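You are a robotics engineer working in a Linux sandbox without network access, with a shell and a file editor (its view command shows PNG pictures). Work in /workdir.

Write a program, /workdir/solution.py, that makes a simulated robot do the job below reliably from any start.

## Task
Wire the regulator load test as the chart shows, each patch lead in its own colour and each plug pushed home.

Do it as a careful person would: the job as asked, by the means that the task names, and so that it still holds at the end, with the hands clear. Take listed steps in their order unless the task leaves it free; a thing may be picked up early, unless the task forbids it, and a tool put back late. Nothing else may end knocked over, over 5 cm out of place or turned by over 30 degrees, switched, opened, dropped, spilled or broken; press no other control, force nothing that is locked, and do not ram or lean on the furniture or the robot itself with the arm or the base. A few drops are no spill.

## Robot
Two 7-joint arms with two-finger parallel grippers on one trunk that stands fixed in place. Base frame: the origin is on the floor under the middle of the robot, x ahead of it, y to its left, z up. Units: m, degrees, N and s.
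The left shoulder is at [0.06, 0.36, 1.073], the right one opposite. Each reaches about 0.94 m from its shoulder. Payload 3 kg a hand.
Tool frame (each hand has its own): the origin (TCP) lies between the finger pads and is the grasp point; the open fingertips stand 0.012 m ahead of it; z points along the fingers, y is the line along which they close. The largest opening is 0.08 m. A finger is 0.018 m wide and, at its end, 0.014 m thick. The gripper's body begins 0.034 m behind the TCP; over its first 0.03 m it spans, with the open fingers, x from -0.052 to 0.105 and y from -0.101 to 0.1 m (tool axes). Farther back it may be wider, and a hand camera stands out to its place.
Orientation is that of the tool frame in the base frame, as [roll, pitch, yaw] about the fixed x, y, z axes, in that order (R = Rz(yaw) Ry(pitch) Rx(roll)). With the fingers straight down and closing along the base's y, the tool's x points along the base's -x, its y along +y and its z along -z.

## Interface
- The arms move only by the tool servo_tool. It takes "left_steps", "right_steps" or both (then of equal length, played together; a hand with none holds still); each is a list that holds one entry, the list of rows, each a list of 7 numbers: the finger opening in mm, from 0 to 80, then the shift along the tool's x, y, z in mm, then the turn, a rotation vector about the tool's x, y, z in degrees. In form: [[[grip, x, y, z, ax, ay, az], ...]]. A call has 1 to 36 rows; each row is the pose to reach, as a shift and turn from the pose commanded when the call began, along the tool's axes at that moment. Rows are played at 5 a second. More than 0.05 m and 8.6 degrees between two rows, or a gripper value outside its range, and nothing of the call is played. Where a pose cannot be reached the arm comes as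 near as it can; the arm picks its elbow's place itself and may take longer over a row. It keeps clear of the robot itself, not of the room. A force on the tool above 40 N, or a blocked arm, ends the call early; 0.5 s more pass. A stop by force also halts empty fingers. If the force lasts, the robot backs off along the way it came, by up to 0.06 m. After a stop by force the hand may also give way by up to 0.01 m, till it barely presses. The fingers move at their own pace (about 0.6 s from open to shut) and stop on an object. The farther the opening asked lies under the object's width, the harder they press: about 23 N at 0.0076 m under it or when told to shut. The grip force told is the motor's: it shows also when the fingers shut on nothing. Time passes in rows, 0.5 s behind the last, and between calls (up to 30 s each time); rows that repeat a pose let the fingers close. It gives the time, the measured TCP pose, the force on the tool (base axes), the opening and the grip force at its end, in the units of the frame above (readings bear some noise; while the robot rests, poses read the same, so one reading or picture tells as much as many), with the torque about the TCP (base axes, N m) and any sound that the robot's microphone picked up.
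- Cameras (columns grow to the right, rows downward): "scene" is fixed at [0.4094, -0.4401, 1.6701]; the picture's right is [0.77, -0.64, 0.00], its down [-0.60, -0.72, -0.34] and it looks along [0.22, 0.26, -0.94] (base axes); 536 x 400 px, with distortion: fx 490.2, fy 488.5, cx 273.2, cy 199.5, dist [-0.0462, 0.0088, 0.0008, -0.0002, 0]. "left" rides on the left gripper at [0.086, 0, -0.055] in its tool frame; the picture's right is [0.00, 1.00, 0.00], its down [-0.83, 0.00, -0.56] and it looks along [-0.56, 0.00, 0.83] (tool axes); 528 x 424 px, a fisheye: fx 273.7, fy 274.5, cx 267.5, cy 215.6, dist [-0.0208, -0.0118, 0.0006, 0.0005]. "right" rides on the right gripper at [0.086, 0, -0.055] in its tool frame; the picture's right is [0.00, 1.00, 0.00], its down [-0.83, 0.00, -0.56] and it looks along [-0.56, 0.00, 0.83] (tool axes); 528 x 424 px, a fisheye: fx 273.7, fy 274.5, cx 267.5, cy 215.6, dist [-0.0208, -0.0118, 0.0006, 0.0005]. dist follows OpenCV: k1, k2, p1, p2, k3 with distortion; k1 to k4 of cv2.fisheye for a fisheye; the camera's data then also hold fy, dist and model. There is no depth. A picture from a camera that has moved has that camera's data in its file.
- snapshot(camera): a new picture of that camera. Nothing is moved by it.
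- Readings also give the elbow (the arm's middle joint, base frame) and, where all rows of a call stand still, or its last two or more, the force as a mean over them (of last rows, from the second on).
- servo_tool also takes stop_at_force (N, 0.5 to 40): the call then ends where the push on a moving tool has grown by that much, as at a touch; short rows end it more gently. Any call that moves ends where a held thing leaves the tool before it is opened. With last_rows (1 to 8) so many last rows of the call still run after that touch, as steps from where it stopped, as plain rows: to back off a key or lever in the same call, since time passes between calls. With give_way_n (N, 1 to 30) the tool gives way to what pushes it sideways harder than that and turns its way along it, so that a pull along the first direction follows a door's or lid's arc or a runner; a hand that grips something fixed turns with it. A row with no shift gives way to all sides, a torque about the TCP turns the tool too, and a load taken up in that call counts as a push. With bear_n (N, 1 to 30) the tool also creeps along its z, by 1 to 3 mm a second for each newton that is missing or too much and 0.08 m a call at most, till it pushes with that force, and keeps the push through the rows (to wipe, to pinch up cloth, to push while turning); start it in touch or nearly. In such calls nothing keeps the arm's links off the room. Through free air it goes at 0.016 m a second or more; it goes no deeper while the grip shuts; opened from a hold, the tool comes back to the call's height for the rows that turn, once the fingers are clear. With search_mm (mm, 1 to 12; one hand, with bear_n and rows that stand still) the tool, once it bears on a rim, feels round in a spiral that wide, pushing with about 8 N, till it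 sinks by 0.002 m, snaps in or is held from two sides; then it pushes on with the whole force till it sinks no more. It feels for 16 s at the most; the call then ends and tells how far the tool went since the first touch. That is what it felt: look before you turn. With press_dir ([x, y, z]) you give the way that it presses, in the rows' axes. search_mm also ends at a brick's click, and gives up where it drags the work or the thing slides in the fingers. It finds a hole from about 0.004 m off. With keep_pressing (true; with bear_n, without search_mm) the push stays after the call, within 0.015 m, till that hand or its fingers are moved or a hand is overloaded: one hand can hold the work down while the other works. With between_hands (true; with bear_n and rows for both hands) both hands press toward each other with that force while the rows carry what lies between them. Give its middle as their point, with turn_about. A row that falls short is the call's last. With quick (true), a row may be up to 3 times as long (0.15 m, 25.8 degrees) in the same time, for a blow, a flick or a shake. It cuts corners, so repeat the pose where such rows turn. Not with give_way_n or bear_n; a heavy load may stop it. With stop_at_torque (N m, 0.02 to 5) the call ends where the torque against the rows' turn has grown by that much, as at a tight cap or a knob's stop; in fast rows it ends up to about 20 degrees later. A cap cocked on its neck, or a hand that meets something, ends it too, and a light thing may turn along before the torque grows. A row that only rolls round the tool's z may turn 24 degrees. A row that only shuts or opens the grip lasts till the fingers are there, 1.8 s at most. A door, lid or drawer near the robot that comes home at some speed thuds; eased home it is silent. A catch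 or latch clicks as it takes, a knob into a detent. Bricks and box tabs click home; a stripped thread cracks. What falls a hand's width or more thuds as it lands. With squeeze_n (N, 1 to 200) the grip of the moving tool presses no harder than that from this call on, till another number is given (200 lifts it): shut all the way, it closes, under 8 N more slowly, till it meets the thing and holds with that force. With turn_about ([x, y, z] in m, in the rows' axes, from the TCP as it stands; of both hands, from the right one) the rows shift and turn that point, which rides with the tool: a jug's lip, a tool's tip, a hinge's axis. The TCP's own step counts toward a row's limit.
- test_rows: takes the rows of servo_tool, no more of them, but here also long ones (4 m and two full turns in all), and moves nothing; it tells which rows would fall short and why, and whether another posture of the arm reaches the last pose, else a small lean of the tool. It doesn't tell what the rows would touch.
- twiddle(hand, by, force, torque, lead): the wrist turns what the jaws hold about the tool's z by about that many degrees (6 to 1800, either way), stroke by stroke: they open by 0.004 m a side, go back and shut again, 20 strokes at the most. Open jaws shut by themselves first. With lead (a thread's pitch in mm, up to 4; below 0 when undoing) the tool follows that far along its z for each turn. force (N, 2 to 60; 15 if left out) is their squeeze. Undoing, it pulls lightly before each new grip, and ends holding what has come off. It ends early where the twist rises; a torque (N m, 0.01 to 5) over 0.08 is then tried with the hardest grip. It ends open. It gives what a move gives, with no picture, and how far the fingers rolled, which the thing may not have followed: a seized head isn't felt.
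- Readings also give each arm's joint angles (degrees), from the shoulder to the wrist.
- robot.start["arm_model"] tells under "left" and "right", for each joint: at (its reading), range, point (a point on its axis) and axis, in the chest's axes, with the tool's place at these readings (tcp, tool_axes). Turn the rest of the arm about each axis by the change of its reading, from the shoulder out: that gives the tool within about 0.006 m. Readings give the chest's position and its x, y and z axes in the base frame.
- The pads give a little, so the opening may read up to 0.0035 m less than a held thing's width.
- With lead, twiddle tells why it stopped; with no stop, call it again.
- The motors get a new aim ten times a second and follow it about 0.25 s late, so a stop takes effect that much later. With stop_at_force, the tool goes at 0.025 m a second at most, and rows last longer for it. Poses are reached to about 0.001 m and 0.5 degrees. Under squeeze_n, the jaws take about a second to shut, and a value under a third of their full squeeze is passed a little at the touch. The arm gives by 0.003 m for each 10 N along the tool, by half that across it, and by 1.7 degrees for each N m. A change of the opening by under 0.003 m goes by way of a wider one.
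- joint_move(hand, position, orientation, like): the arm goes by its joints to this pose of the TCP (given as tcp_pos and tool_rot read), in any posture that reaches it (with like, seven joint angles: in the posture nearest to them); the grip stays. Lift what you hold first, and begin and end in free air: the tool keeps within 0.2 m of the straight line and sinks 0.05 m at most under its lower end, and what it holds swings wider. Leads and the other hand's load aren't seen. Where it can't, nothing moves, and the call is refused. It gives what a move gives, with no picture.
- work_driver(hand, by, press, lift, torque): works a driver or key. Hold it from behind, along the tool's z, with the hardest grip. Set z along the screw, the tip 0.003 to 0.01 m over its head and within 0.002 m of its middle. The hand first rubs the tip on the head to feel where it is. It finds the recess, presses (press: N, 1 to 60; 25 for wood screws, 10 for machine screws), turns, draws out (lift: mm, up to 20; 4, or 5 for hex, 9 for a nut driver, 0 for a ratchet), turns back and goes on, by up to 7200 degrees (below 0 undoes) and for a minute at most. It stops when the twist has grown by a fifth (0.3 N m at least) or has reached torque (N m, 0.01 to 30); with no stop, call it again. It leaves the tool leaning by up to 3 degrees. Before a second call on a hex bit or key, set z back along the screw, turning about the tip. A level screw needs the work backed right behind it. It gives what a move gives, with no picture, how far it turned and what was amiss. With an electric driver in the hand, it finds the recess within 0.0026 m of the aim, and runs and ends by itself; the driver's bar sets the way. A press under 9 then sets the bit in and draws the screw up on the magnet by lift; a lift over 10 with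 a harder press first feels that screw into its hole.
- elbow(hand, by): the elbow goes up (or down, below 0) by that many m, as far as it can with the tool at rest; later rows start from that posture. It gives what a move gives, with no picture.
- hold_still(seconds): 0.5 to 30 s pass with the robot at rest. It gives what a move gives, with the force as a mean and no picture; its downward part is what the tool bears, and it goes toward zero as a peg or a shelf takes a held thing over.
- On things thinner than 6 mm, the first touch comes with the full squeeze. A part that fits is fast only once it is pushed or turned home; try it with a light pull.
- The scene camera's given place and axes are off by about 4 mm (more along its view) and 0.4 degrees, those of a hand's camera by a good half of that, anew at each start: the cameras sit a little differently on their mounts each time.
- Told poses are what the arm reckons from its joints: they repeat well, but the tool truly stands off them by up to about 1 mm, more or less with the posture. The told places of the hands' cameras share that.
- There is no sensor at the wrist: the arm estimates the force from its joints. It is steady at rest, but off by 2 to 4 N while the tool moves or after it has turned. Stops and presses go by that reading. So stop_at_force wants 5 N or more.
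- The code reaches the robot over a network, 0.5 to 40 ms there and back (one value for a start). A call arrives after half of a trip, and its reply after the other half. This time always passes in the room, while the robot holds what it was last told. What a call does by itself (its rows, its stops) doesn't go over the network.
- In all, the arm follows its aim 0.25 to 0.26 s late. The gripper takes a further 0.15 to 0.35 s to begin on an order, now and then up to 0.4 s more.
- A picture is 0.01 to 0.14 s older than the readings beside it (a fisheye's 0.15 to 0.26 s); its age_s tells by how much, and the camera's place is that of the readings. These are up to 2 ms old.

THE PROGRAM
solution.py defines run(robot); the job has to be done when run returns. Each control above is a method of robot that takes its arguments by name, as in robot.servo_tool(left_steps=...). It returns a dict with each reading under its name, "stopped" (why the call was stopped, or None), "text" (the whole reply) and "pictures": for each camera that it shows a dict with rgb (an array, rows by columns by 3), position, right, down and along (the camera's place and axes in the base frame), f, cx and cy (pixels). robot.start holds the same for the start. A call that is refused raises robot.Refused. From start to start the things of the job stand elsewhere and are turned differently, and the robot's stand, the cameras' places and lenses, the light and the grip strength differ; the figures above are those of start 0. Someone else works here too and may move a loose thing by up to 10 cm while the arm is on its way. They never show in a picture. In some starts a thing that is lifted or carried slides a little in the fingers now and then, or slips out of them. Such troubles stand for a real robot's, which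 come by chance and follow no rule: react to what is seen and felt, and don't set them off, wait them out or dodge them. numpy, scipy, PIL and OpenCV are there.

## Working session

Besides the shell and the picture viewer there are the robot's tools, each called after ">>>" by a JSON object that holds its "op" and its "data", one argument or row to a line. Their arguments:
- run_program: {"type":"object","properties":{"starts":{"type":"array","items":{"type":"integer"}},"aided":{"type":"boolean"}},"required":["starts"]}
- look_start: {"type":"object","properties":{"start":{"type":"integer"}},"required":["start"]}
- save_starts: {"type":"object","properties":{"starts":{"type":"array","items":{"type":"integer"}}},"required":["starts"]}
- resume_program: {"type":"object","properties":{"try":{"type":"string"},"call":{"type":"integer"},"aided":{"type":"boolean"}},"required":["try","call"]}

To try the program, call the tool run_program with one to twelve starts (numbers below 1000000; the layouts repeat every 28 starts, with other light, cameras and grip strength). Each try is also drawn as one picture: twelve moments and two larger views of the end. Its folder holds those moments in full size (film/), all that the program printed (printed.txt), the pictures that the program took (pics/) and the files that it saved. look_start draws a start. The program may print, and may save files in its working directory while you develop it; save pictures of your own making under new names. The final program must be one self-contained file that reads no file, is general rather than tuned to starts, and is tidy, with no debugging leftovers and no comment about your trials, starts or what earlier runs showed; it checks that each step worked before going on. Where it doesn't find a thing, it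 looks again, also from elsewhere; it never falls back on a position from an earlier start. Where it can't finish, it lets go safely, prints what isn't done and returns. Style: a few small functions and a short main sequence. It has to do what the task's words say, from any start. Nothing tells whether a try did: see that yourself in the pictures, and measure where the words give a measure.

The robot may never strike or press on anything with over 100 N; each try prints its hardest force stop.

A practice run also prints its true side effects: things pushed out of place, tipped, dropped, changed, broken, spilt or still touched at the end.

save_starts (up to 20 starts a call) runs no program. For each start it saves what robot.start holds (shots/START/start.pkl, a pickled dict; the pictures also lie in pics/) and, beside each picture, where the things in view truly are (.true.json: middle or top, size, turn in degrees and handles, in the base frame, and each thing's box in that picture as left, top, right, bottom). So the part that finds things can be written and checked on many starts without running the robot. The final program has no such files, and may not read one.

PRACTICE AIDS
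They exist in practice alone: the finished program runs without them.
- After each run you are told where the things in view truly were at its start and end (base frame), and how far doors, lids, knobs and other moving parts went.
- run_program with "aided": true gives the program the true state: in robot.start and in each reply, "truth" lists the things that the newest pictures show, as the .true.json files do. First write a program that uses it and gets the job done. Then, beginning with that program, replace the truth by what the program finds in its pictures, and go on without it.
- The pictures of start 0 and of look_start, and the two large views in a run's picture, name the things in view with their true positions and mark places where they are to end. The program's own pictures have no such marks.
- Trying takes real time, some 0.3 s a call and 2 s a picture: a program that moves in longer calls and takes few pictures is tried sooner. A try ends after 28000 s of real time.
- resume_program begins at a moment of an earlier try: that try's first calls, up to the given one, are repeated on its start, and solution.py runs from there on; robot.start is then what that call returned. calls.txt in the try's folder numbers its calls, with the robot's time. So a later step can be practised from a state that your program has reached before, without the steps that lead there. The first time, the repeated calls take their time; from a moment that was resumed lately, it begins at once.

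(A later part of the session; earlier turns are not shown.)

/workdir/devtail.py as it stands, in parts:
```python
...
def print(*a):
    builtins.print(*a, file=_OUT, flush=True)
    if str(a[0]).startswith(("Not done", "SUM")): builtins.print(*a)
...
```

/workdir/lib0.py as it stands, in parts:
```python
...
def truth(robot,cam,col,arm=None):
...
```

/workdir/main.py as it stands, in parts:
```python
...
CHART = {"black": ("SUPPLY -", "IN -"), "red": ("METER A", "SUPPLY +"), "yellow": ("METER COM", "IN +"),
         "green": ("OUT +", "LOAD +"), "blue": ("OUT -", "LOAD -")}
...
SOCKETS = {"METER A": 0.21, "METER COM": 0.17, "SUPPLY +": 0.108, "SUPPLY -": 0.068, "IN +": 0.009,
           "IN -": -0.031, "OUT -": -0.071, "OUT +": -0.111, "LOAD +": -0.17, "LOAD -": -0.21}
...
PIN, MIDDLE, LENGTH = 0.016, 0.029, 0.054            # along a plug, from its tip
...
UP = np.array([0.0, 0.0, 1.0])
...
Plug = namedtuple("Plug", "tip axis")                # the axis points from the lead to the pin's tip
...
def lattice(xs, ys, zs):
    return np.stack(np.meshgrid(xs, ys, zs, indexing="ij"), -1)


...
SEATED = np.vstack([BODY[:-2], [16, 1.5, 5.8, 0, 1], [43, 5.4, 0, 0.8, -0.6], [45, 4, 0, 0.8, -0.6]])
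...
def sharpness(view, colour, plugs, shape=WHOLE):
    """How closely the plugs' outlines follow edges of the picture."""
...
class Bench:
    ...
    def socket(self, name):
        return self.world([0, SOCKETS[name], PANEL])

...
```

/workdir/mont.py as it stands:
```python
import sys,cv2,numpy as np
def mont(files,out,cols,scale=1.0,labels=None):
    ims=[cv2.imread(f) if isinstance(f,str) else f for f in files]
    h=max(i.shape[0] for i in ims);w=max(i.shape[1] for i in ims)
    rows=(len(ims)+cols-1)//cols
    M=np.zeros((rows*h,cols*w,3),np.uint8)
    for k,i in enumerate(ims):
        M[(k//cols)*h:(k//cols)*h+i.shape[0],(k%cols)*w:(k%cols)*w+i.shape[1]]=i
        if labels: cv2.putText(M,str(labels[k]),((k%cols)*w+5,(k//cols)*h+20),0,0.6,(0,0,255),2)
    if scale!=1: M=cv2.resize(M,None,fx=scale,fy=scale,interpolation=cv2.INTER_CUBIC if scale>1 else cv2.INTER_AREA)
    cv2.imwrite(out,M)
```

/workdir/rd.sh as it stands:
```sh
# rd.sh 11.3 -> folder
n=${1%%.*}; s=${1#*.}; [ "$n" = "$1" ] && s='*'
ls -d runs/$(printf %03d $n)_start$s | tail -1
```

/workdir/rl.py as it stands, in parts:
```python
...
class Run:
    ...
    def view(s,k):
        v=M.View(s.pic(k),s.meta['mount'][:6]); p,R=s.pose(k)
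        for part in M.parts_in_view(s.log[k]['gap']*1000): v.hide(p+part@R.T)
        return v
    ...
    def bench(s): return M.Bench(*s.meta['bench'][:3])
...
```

View /workdir/v/a.png

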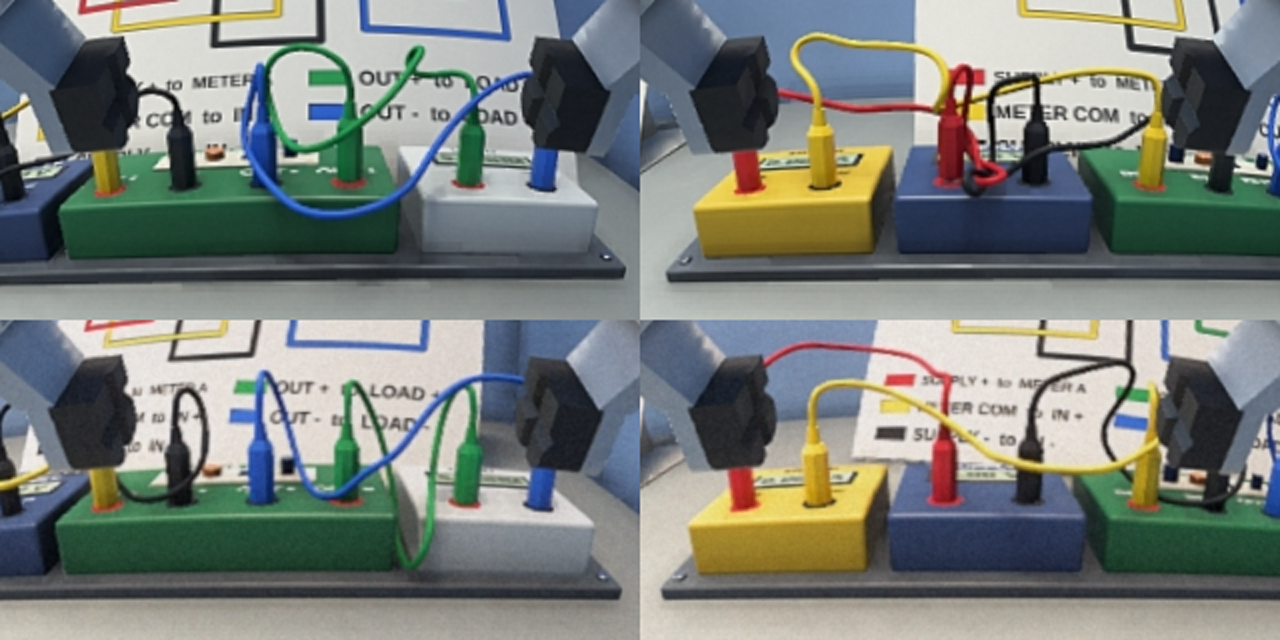

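```bash
cd /workdir && cat > t13.py <<'E'
"""Visual seating check against truth."""
import sys,numpy as np, main as M, pickle,os
from main import *
from rl import Run
col={n:c for c,e in CHART.items() for n in e}
cases=[]
for a in sys.argv[1].split(','):
    r=Run(a); b=r.bench()
    ks=[k for k,l in enumerate(r.log[:-2]) if abs(l['pos'][2]-0.86)<0.003 and abs(l['rot'][1]-25)<1 and l['gap']>0.07]
    for k in ks:
        if all(k+j in ks for j in range(5)) and r.log[k]['pos'][1]<r.log[k+4]['pos'][1]-0.35:
            V=[r.view(k+j) for j in range(5)]
            for n in SOCKETS:
                z=[t['centre'][2] for j in range(5) for t in r.log[k+j]['truth'] if t['name']==col[n]+' patch plug' and np.linalg.norm(b.socket(n)[:2]-t['centre'][:2])<0.005]
                cases.append((a,k,n,V,b.socket(n),round((z[0]-0.799)*1000) if z else None))
def seat(views,colour,socket,shape):
    out=np.arange(-0.002,0.012,0.0002); tot=0
    tips=lattice(0.0,np.arange(-0.003,0.0031,0.0005),out-PIN).reshape(-1,3)
    plugs=Plug(socket+tips,np.tile(-UP,(len(tips),1)))
    views=sorted(views,key=lambda view: np.linalg.norm(view.pos-socket))[:2]
    sc=np.mean([sharpness(v,colour,plugs,shape).reshape(-1,len(out)).max(0) for v in views],0)
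    return sc.max(),out[sc.argmax()]*1000
top=[[s,r,0,0.85,-0.5] for s,r in ((42.5,5.7),(43.5,5.0),(44.5,4.3),(45.5,3.6))]
side=[[s,6.0,0,1,0] for s in (20,30,39)]+[[48,2.9,0,1,0]]
bot=[[16,1.5,5.8,0,1],[16,3.2,5,0,1],[16,4.6,3.8,0,1]]
for tag,shape in (('cur',SEATED),('top',np.array(top+side)),('both',np.array(top+side+bot))):
    print(tag); R={}
    for a,k,n,V,s,z in cases: R.setdefault(n,[]).append((z,*seat(V,col[n],s,shape)))
    for n,L in R.items():
        A=np.array([(s,o) for z,s,o in L if z==0])
        print('  %-9s'%n,len(A),'home',np.percentile(A[:,1],[0,50,100]).round(1),'minscore %.2f'%A[:,0].min(),'out',[(z,round(float(o),1)) for z,s,o in L if z and z>1],'none',[round(float(s),2) for z,s,o in L if z is None])
E
python3 t13.py 20.2,20.5,20.8,20.10,20.4,20.7,20.9,20.12
```

```text
cur
  METER A   15 home [-1.  -0.6 -0.2] minscore 0.64 out [] none []
  METER COM 14 home [-1.4 -0.7  1.8] minscore 0.50 out [] none []
  SUPPLY +  11 home [-1.2 -0.6  0. ] minscore 0.62 out [(3, 0.2), (3, 0.0), (3, 2.8)] none []
  SUPPLY -  15 home [-0.8  0.   8.2] minscore 0.65 out [] none []
  IN +      15 home [-0.6 -0.2  0.2] minscore 0.62 out [] none []
  IN -      15 home [-1.  -0.4  0. ] minscore 0.76 out [] none []
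  OUT -     9 home [-0.2  0.   0.2] minscore 0.60 out [] none [0.27, 0.26, 0.21, 0.25, 0.25]
  OUT +     9 home [-0.6  1.2  2. ] minscore 0.48 out [(2, 2.2), (2, 2.6), (3, 3.6), (3, 3.4), (3, 2.2)] none []
  LOAD +    15 home [1.  1.2 1.8] minscore 0.58 out [] none []
  LOAD -    9 home [-1.  -0.4  0. ] minscore 0.64 out [(3, 2.2)] none [0.3, 0.29, 0.25, 0.27, 0.32]
top
  METER A   15 home [-0.6  0.2  0.8] minscore 0.61 out [] none []
  METER COM 14 home [-0.4  1.   1.4] minscore 0.60 out [] none []
  SUPPLY +  11 home [-2.  -1.   0.4] minscore 0.58 out [(3, 4.2), (3, 4.2), (3, 5.0)] none []
  SUPPLY -  15 home [-1.4  0.   8. ] minscore 0.67 out [] none []
  IN +      15 home [-0.6  1.   2.2] minscore 0.62 out [] none []
  IN -      15 home [-1.8 -0.2  0. ] minscore 0.74 out [] none []
  OUT -     9 home [-0.6  0.   2.2] minscore 0.60 out [] none [0.25, 0.25, 0.12, 0.19, 0.22]
  OUT +     9 home [-0.8  0.   1.8] minscore 0.56 out [(2, 1.6), (2, 0.8), (3, 2.2), (3, 6.4), (3, 2.2)] none []
  LOAD +    15 home [-1.  -0.2  1.2] minscore 0.57 out [] none []
  LOAD -    9 home [-0.4  0.2  0.4] minscore 0.59 out [(3, 4.0)] none [0.31, 0.31, 0.24, 0.28, 0.35]
both
  METER A   15 home [-0.8 -0.6  0.2] minscore 0.63 out [] none []
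  METER COM 14 home [-1.4 -0.7 -0.4] minscore 0.54 out [] none []
  SUPPLY +  11 home [-1.4 -0.6  0.2] minscore 0.61 out [(3, 0.2), (3, 3.4), (3, 3.2)] none []
  SUPPLY -  15 home [-1.   0.   8.2] minscore 0.67 out [] none []
  IN +      15 home [-0.4  0.   0.4] minscore 0.61 out [] none []
  IN -      15 home [-1.  -0.2  0. ] minscore 0.75 out [] none []
  OUT -     9 home [-0.2  0.   0.8] minscore 0.61 out [] none [0.3, 0.29, 0.21, 0.26, 0.27]
  OUT +     9 home [-0.4  1.6  2.4] minscore 0.51 out [(2, 2.2), (2, 2.4), (3, 3.2), (3, 3.4), (3, 2.2)] none []
  LOAD +    15 home [1.  1.2 1.8] minscore 0.57 out [] none []
  LOAD -    9 home [-0.4 -0.2  0.2] minscore 0.63 out [(3, 2.4)] none [0.32, 0.31, 0.29, 0.28, 0.36]
```

```bash
cd /workdir && ls && wc -l main.py devtail.py && sed -n 1,420p main.py
```

```text
at.py
cal0.npy
cam.py
devtail.py
e1.py
e2.py
e3.py
e4.py
e5.py
ed.py
kin.py
lg.sh
lib0.py
log.txt
main.py
main_v1.py
main_v2.py
main_v3.py
meas1.py
meas2.py
mk.sh
mkx.py
mm.py
mont.py
pics
rd.sh
rl.py
runs
seg.sh
sh.py
shots
sl.sh
solution.py
st.sh
start0
t1.py
t10.py
t11.py
t12.py
t13.py
t14.py
t15.py
t16.py
t2.py
t3.py
t4.py
t5.py
t6.py
t7.py
t8.py
t9.py
tr.py
v
 1137 main.py
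   66 devtail.py
 1203 total
"""Wires the regulator load test with the right hand and its camera.

Each plug is found in two pictures and taken with the hand leaning over its lead, so that a quarter
turn stands it upright over its socket. A plug that can't be taken so is first laid where it can.
"""
from collections import Counter, namedtuple
from contextlib import suppress
from functools import cache, partial
from itertools import product

import cv2
import numpy as np
from scipy.optimize import least_squares
from scipy.spatial.transform import Rotation

# The chart: each lead's left and right socket, in the order of wiring.
CHART = {"black": ("SUPPLY -", "IN -"), "red": ("METER A", "SUPPLY +"), "yellow": ("METER COM", "IN +"),
         "green": ("OUT +", "LOAD +"), "blue": ("OUT -", "LOAD -")}
# Each socket's place to the left of the row's middle.
SOCKETS = {"METER A": 0.21, "METER COM": 0.17, "SUPPLY +": 0.108, "SUPPLY -": 0.068, "IN +": 0.009,
           "IN -": -0.031, "OUT -": -0.071, "OUT +": -0.111, "LOAD +": -0.17, "LOAD -": -0.21}
RED_SOCKETS = ("METER A", "SUPPLY +", "IN +", "OUT +", "LOAD +")
TABLE, PANEL = 0.75, 0.788                           # heights of the table and of the sockets
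FRONT_EDGE, RIGHT_EDGE, WALL = -0.29, -0.35, -0.37   # from the row's middle
PIN, MIDDLE, LENGTH = 0.016, 0.029, 0.054            # along a plug, from its tip
RADIUS, LEAD = 0.006, 0.28                           # a plug's radius, a lead's length
LEAN = 40                                            # between fingers and pin, for plugging in
PINCH = np.array([-0.004, 0, 0.008])                 # where the fingertips hold a plug, in the tool frame
SHOULDER = np.array([0.06, -0.36, 1.073])
UP = np.array([0.0, 0.0, 1.0])
CELL = 0.002                                         # of the maps of the bench

Plug = namedtuple("Plug", "tip axis")                # the axis points from the lead to the pin's tip
Grasp = namedtuple("Grasp", "cost pos rot gap")
rng = np.random.default_rng(0)


# ---------------------------------------------------------------- geometry

def unit(v):
    return v / np.maximum(np.linalg.norm(v, axis=-1, keepdims=True), 1e-9)


def turn(axes, degrees):
    return Rotation.from_euler(axes, degrees, degrees=True).as_matrix()


def attitude(yaw, tilt):
    """Tool axes; with no yaw, a tilt above zero points the fingers back toward the robot."""
    return turn("yz", [180 + tilt, yaw])


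def direction(yaw, pitch):
    """A plug's axis; with no yaw, the pin points toward the robot, and down by the pitch."""
    yaw, pitch = np.broadcast_arrays(np.radians(yaw), np.radians(pitch))
    return -np.stack([np.cos(yaw) * np.cos(pitch), np.sin(yaw) * np.cos(pitch), np.sin(pitch)], -1)


def yaw_pitch(axis):
    return np.degrees([np.arctan2(-axis[1], -axis[0]), np.arctan2(-axis[2], np.hypot(*axis[:2]))])


def wrap(degrees):
    return (degrees + 180) % 360 - 180


def middle(plug):
    return plug.tip - MIDDLE * plug.axis


def lean(held):
    """The angle from the fingers to the pin of a plug that is given in the tool frame."""
    return np.degrees(np.arctan2(held.axis[..., 0], held.axis[..., 2]))


def lattice(xs, ys, zs):
    return np.stack(np.meshgrid(xs, ys, zs, indexing="ij"), -1)


def finger_drop(rot):
    """How far the fingertips' lowest edge is under the TCP."""
    return 0.009 * abs(rot[2, 0]) - 0.012 * rot[2, 2]


@cache
def hand_points(gap):
    """Points on the fingers, palm, wrist, camera and rear box, in the tool frame."""
    across = np.arange(-102, 103, 12)
    parts = [lattice([-20, 0, 20], across, -36), lattice([-26, 26], across, [-52, -68]),
             lattice([-33, 33], across, [-84, -100]),
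             lattice([-46, 46], [-30, -10, 10, 30], [-102, -118, -134]),
             lattice([-50, 0, 50], [-50, 0, 50], [-160, -210, -270]),
             lattice([-50, -39, -28], [-14, -7, 0, 7, 14], [-46, -52, -60, -74, -88]),
             lattice([80, 97], [-13, 0, 13], -48), lattice(112, [-13, 0, 13], -68)]
    for side in (-1, 1):
        parts.append(lattice(np.linspace(-9, 9, 7), side * (gap / 2 + np.linspace(0, 14, 6)), [12, 8, 3]))
        parts.append(lattice([-10, 10], side * (gap / 2 + 26), -22))
    return np.concatenate([part.reshape(-1, 3) for part in parts]) / 1000


def parts_in_view(gap):
    """The corners of convex pieces of the palm and fingers, in the tool frame."""
    parts = [lattice([-40, 19], [y, y + 10], [-36, -60]) for y in range(-100, 100, 10)]
    for side in (-1, 1):
        for corners in ([(0, 10), (12, 10), (0, -9), (14, -9)], [(4, -9), (14, -9), (8, -36), (27, -36), (27, -26)]):
            parts.append(np.array([(x, side * (gap / 2 + y), z) for x in (-9, 9) for y, z in corners]))
    return [part / 1000 for part in parts]


def in_reach(pos, rot):
    """Whether the wrist of these poses is within the arm's length of the shoulder."""
    shoulder = (SHOULDER - pos) @ rot + [0, 0, 0.207]
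    return np.hypot(np.hypot(shoulder[..., 0], shoulder[..., 1]) - 0.088, shoulder[..., 2]) < 0.70


# ---------------------------------------------------------------- pictures

class View:
    """A picture with its camera, the latter corrected by the shift and turn in `mount`."""

    def __init__(self, picture, mount=np.zeros(6)):
        self.picture = picture
        self.remount(mount)
        rows, cols = np.indices(picture["rgb"].shape[:2])
        self.hidden = np.uint8(np.hypot(cols - picture["cx"], rows - picture["cy"]) > 0.99 * picture["f"])
        self.light = np.log(cv2.GaussianBlur(picture["rgb"].astype(np.float32), (0, 0), 0.6) + 8)
        value = self.light.max(2)
        tint = (value - self.light.min(2)) + (value < np.median(value))
        grey = np.median(self.light[tint <= max(0.25, np.percentile(tint, 5))], 0)
        r, g, b = cv2.split(self.light - grey)
        hues = {"red": (r - np.maximum(g, b) - 0.15) / 0.55, "yellow": (np.minimum(r, g) - b - 0.13) / 0.35,
                "green": (g - np.maximum(r, b) - 0.05) / 0.28, "blue": (b - np.maximum(r, g) - 0.18) / 0.32}
        self.colour = {name: np.clip(hue, 0, 1.3) for name, hue in hues.items()}
        hueless = np.clip(2.2 - 2 * sum(self.colour.values()), 0, 1)
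        self.colour["black"] = np.maximum(grey.max() - value, 0) / 0.55 * hueless

    def remount(self, mount):
        axes = np.column_stack([self.picture[name] for name in ("right", "down", "along")])
        self.pos = self.picture["position"] + axes @ mount[:3]
        self.rot = axes @ Rotation.from_rotvec(mount[3:]).as_matrix()

    def project(self, points):
        """Columns and rows of points of the base frame."""
        lens, k = self.picture, [float(c) for c in self.picture["dist"]]
        x, y, z = np.moveaxis(((points - self.pos) @ self.rot).astype(np.float32), -1, 0)
        off = np.hypot(x, y) + 1e-9
        r = np.arctan2(off, z)
        if lens["model"] != "fisheye":
            r = np.tan(np.minimum(r, 1.0))
        scale = r * (1 + r * r * (k[0] + r * r * k[1])) / off
        if lens["model"] == "fisheye":
            scale += (r * r * r) ** 2 * r * (k[2] + r * r * k[3]) / off
        return lens["cx"] + lens["f"] * scale * x, lens["cy"] + lens["fy"] * scale * y

    def sample(self, layer, points):
        """A layer's values at a 2-D array of points; NaN where they are unseen."""
        u, v = np.float32(self.project(points))
        values = cv2.remap(layer, u, v, cv2.INTER_LINEAR, borderMode=cv2.BORDER_REPLICATE)
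        values[cv2.remap(self.hidden, u, v, cv2.INTER_NEAREST, borderValue=1) > 0] = np.nan
        return values

    def hide(self, corners):
        """Marks what lies behind a convex part of the hand as unseen."""
        pixels = np.column_stack(self.project(corners.reshape(-1, 3))).astype(np.int32)
        cv2.fillConvexPoly(self.hidden, cv2.convexHull(pixels), 1)


def disc(metres):
    size = int(metres / CELL) | 1
    return cv2.getStructuringElement(cv2.MORPH_ELLIPSE, (size, size))


def patches(view, colour, plane):
    """How much things narrower than 3 cm stand out in this colour on a plane; NaN where unseen."""
    flat = view.sample(view.colour[colour], plane)
    ground = cv2.morphologyEx(np.nan_to_num(flat, nan=9), cv2.MORPH_CLOSE, disc(0.008))
    flat -= cv2.morphologyEx(ground, cv2.MORPH_OPEN, disc(0.03))
    return flat / np.clip(cv2.dilate(np.nan_to_num(flat), disc(0.008)), 0.8, 1.5)


# Half a plug's outline, in mm: back from the tip, sideways, toward its rim, and the outward normal
# (sideways, forward).
BODY = np.array([[s, 6.2, 0, 1, 0] for s in (18, 21, 25, 30, 35, 40)]
                + [[16, 3.2, 4.5, 0, 1], [16, 4.4, 3.4, 0, 1], [44, 4.7, 0, 0.8, -0.6],
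                   [48, 2.9, 0, 1, 0], [52, 2.5, 0, 1, 0], [57, 1.9, 0, 1, 0]])
WHOLE = np.vstack([BODY, [[s, 2, 0, 1, 0] for s in (2, 5, 8, 11)], [0, 0.6, 1, 0, 1]])
SEATED = np.vstack([BODY[:-2], [16, 1.5, 5.8, 0, 1], [43, 5.4, 0, 0.8, -0.6], [45, 4, 0, 0.8, -0.6]])


def outline(view, plugs, shape):
    """Points of the outlines that the plugs have in a view, and their normals."""
    back, side, rim, out, ahead = np.vstack([shape, shape * [1, -1, 1, -1, 1]]).T[..., None]
    tip, axis = plugs.tip[:, None], plugs.axis[:, None]
    sight = unit(tip - PIN * axis - view.pos)
    across = unit(np.cross(axis, sight))
    depth = np.cross(across, axis) * -np.sign(np.sum(axis * sight, -1, keepdims=True))
    return (tip + (side * across + rim * depth - back * axis) / 1000,
            out * across + ahead * np.cross(sight, across))


def likeness(view, colour, plugs):
    """From 0 to 1: how well the plugs fill a patch of their colour that ends at a bare pin."""
    points, normals = outline(view, plugs, BODY)
    spine = plugs.tip[:, None] - np.array([[3], [8], [23], [29], [35], [41]]) / 1000 * plugs.axis[:, None]
    inner, outer, spine = (view.sample(view.colour[colour], p)
                           for p in (points - 0.002 * normals, points + 0.0025 * normals, spine))
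    bare = spine[:, 2:].min(1) - spine[:, :2].mean(1)
    full = np.clip(spine[:, 2:].max(1) - np.fmin.reduce(outer, 1), 0.8, None)[:, None] * 0.8
    edges = np.clip(np.nan_to_num((inner - outer) / full, nan=0.5), -0.3, 1).reshape(-1, 2, len(BODY))
    return 0.5 * edges.mean((1, 2)) + 0.25 * edges.min(1).mean(1) + 0.25 * np.clip(bare / full[:, 0], 0, 1)


def sharpness(view, colour, plugs, shape=WHOLE):
    """How closely the plugs' outlines follow edges of the picture."""
    pixel = np.linalg.norm(plugs.tip[0] - view.pos) / view.picture["f"]
    points, normals = outline(view, plugs, shape)
    layers = np.dstack([view.light, view.colour[colour]])
    step = view.sample(layers, points - pixel * normals) - view.sample(layers, points + pixel * normals)
    edge = np.linalg.norm(step[..., :3], axis=-1)
    coloured = np.tile(shape[:, 0] >= 1000 * PIN, 2)
    edge = np.where(coloured, 0.5 * edge + np.maximum(step[..., 3], 0), edge)
    return np.nan_to_num(edge / (edge + 0.6), nan=0.45).mean(1)


def match(view, colour, plugs):
    return (likeness(view, colour, plugs) + sharpness(view, colour, plugs)) / 2


def over_views(measure, views, colour, plugs):
    """The mean of a measure over the views that show each plug."""
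    values = np.array([measure(view, colour, plugs) for view in views])
    return np.nansum(values, 0) / (np.isfinite(values).sum(0) + 0.05)


def climb(score, best, spread, rounds=9, count=300):
    """The parameters that score best, by a narrowing random search."""
    centre, cov = best, np.diag(np.square(spread))
    for _ in range(rounds):
        trials = np.vstack([best, rng.multivariate_normal(centre, cov, count, method="cholesky")])
        elite = trials[np.argsort(-score(trials))[:count // 10]]
        best, centre, cov = elite[0], elite.mean(0), 0.15 * cov + np.cov(elite.T)
    return best


def lying(params):
    """Plugs from rows of the body's middle, yaw and pitch."""
    axis = direction(params[..., 3], params[..., 4])
    return Plug(params[..., :3] + MIDDLE * axis, axis)


def lowest(plugs):
    """The heights of the plugs' lowest points."""
    back, radius = np.array([[0, 0.017, 0.042, LENGTH], [0.002, RADIUS, RADIUS, 0.0025]])
    rise = plugs.axis[..., 2:]
    return (plugs.tip[..., 2:] - back * rise - radius * np.sqrt(1 - np.minimum(rise ** 2, 1))).min(-1)


def plausible(views, colour, params):
    """The likeness of plugs, a little less for those that don't rest on the table."""
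    plugs = lying(params)
    height = lowest(plugs) - TABLE
    return (over_views(likeness, views, colour, plugs) - 40 * np.maximum(-height - 0.001, 0)
            - 0.05 * np.tanh(np.abs(height) / 0.01) - 0.0005 * np.abs(params[:, 4]))


def fit_plug(views, colour, guess):
    """The best fit to the views near a guess: its score (0 unless two views show it) and the plug."""
    def exact(params):
        return over_views(sharpness, views, colour, lying(params)) + 0.5 * plausible(views, colour, params)

    best = np.r_[middle(guess), yaw_pitch(guess.axis)]
    best = climb(lambda params: plausible(views, colour, params), best, [0.003] * 3 + [10, 8], 5)
    best = climb(exact, best, [0.001] * 3 + [3, 5])
    scores = np.ravel([match(view, colour, lying(best[None])) for view in views])
    return np.nanmean(scores) if np.isfinite(scores).sum() > 1 else 0, lying(best)


def blobs(view, colour, plane):
    """Points of a plane behind which the view shows something of a plug's colour and width."""
    bulk = cv2.GaussianBlur(np.clip(np.nan_to_num(patches(view, colour, plane)) * 2 - 0.4, 0, 1), (0, 0), 2)
    while bulk.max() > 0.52:
        row, col = np.unravel_index(bulk.argmax(), bulk.shape)
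        cv2.circle(bulk, (int(col), int(row)), 6, 0, -1)
        yield plane[row, col]


def find_plugs(views, colour, bench, anywhere=False):
    """The loose plugs of a colour, likeliest first; on and behind the rig only if `anywhere`."""
    ways = np.array(list(product(range(0, 360, 15), (0, 20, 45, 70))))
    guesses = []
    for view in views:
        for spot in blobs(view, colour, bench.plane):
            if not anywhere and not bench.in_front(spot):
                continue
            ray = (view.pos - spot) / (view.pos - spot)[2]
            places = spot + np.arange(0.002, 0.1 if anywhere else 0.025, 0.005)[:, None] * ray
            places = places[places[:, 2] > bench.lookup(bench.solid, places)]
            if len(places):
                params = np.array([np.r_[place, 0, 0] for place in places])[:, None] + np.pad(ways, [(0, 0), (3, 0)])
                params = params.reshape(-1, 5)
                scores = plausible(views, colour, params)
                guesses.append((scores.max(), lying(params[scores.argmax()])))
    found = []
    for score, guess in sorted(guesses, key=lambda item: -item[0])[:16]:
        if score > 0.25 and all(np.linalg.norm(middle(guess) - middle(p)) > 0.008 or guess.axis @ p.axis < 0.8 for _, p in found):
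            found.append(fit_plug(views, colour, guess))
    plugs = []
    for score, plug in sorted(found, key=lambda item: -item[0]):
        print("  cand", colour, round(score, 2), middle(plug).round(4), yaw_pitch(plug.axis).round(1))  # DEV
        known = plugs + bench.seated() + bench.passed_over[colour]
        if score > 0.56 and all(np.linalg.norm(middle(plug) - middle(p)) > 0.0105 for p in known):
            plugs.append(plug)
    return plugs[:len(bench.vacant(colour))]


def fit_held(view, colour, hand):
    """The score and place of the plug in the fingers: slid along its axis, or clearly turned."""
    held = hand.held

    def shifted(params):
        angle = np.radians(lean(held) + params[..., 2])
        axis = np.stack([np.sin(angle), 0 * angle, np.cos(angle)], -1)
        shift = params[..., :1] * held.axis + params[..., 1:2] * np.cross(held.axis, [0, 1, 0])
        return Plug(held.tip + 0.032 * (axis - held.axis) + shift + params[..., 3:] * [0, 1, 0], axis)

    def score(params, scale):
        tip, axis = shifted(params)
        return (over_views(sharpness, [view], colour, Plug(hand.pos + tip @ hand.rot.T, axis @ hand.rot.T))
                - 0.004 * np.sum((params / scale) ** 2, 1))

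    fits = []
    for scale, handicap in (([0.004, 0.0001, 0.2, 0.0015], 0), ([0.004, 0.0015, 25, 0.0015], 0.07)):
        best = climb(partial(score, scale=scale), np.zeros(4), scale, 10, 1000)
        fits.append((score(best[None], scale)[0] - handicap, best))
    print("  held fit", [(round(float(f[0]), 3), (f[1] * [1000, 1000, 1, 1000]).round(1).tolist()) for f in fits])  # DEV
    quality, best = max(fits, key=lambda fit: fit[0])
    return quality, shifted(best)


def seating(views, colour, socket):
    """How far a plug of that colour stands out of the socket; None if the views show none in it."""
    out = np.arange(-0.002, 0.012, 0.0002)
    plugs = Plug(socket + (out - PIN)[:, None] * UP, np.tile(-UP, (len(out), 1)))
    views = sorted(views, key=lambda view: np.linalg.norm(view.pos - socket))[:2]
    scores = np.mean([sharpness(view, colour, plugs, SEATED) for view in views], 0)
    spine = socket + np.array([[[0.014], [0.019], [0.024]]]) * UP
    filled = np.mean([np.minimum(view.sample(view.colour[colour], spine), 1) for view in views])
    print("  seating", colour, round(scores.max(), 2), round(filled, 2), round(out[scores.argmax()] * 1000, 1))  # DEV
    return None if scores.max() < 0.33 or filled < 0.45 else out[scores.argmax()]


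# ---------------------------------------------------------------- the bench

class Bench:
    """The rig's place, what is plugged in, and maps of heights round it (x back, y left)."""

    CORNER = np.array([-0.40, -0.52])

    def __init__(self, x, y, yaw):
        self.origin, self.yaw, self.rot = np.array([x, y, 0.0]), yaw, turn("z", yaw)
        self.plugged, self.passed_over = set(), {colour: [] for colour in CHART}
        self.last_seen = {colour: self.origin for colour in CHART}
        cells = lattice(np.arange(self.CORNER[0], 0.3, CELL), np.arange(self.CORNER[1], 0.6, CELL), TABLE + 0.004)
        self.plane = self.world(cells[:, :, 0])
        self.x, self.y = cells[:, :, 0, 0], cells[:, :, 0, 1]
        self.solid = np.full(self.x.shape, TABLE)
        for front, back, half, top in ((-0.033, 0.083, 0.25, TABLE + 0.008), (-0.02, 0.07, 0.236, PANEL)):
            self.solid[(self.x > front) & (self.x < back) & (np.abs(self.y) < half)] = top
        self.clutter = {colour: np.zeros(self.x.shape) for colour in CHART}

    def world(self, points):
        return np.asarray(points) @ self.rot.T + self.origin

    def local(self, points):
        return (points - self.origin) @ self.rot

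    def socket(self, name):
        return self.world([0, SOCKETS[name], PANEL])

    def vacant(self, colour):
        return [name for name in CHART[colour] if name not in self.plugged]

    def seated(self):
        return [Plug(self.socket(name) - PIN * UP, -UP) for name in self.plugged]

    def in_front(self, point):
        x, y, _ = self.local(point)
        return x > FRONT_EDGE - 0.01 and RIGHT_EDGE - 0.01 < y < 0.36 and (x < -0.025 or abs(y) > 0.28 and x < 0.05)

    def lookup(self, heights, points):
        cell = np.rint((self.local(points)[..., :2] - self.CORNER) / CELL).astype(int)
        cell = np.clip(cell, 0, np.array(heights.shape) - 1)
        return heights[cell[..., 0], cell[..., 1]]

    def obstacles(self):
        """Heights that the hand has to stay over: rig, seated plugs, chart and wall, with margins."""
        heights = self.solid + np.where(self.solid > TABLE, 0.003, -0.001)
        heights[(np.abs(self.x - 0.042) < 0.015) & (np.abs(self.y + 0.05) < 0.047)] = PANEL + 0.02
        for name in self.plugged:
            heights[np.hypot(self.x, self.y - SOCKETS[name]) < 0.007] = PANEL + 0.044
        heights = np.where(self.x > 0.08, PANEL + 2 * (self.x - 0.08), heights)
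        heights[self.y < WALL + 0.004] = 2
        return cv2.dilate(heights, disc(0.008))

    def may_catch(self, points):
        """Whether a lead that is plugged in at both ends is long enough to loop round any of the points."""
        return any(sum(np.linalg.norm(points - self.socket(name) - 0.04 * UP, axis=-1) for name in ends).min() < LEAD
                   for ends in CHART.values() if self.plugged.issuperset(ends))

    def note_clutter(self, views):
        """Maps the plugs and leads on the table, as far as the views show it."""
        for colour, heights in self.clutter.items():
            least = np.fmin.reduce([patches(view, colour, self.plane) for view in views])
            mask = ((least > 0.5) & (self.solid == TABLE)).astype(np.uint8)
            thick = cv2.morphologyEx(mask, cv2.MORPH_OPEN, disc(0.009))
            seen = np.isfinite(least)
            heights[seen] = (mask * (TABLE + 0.004) + thick * 0.008)[seen]

    def clear_strip(self, colour, name):
        """The y near that socket, and toward the lead's other one, where the fewest other leads lie."""
```

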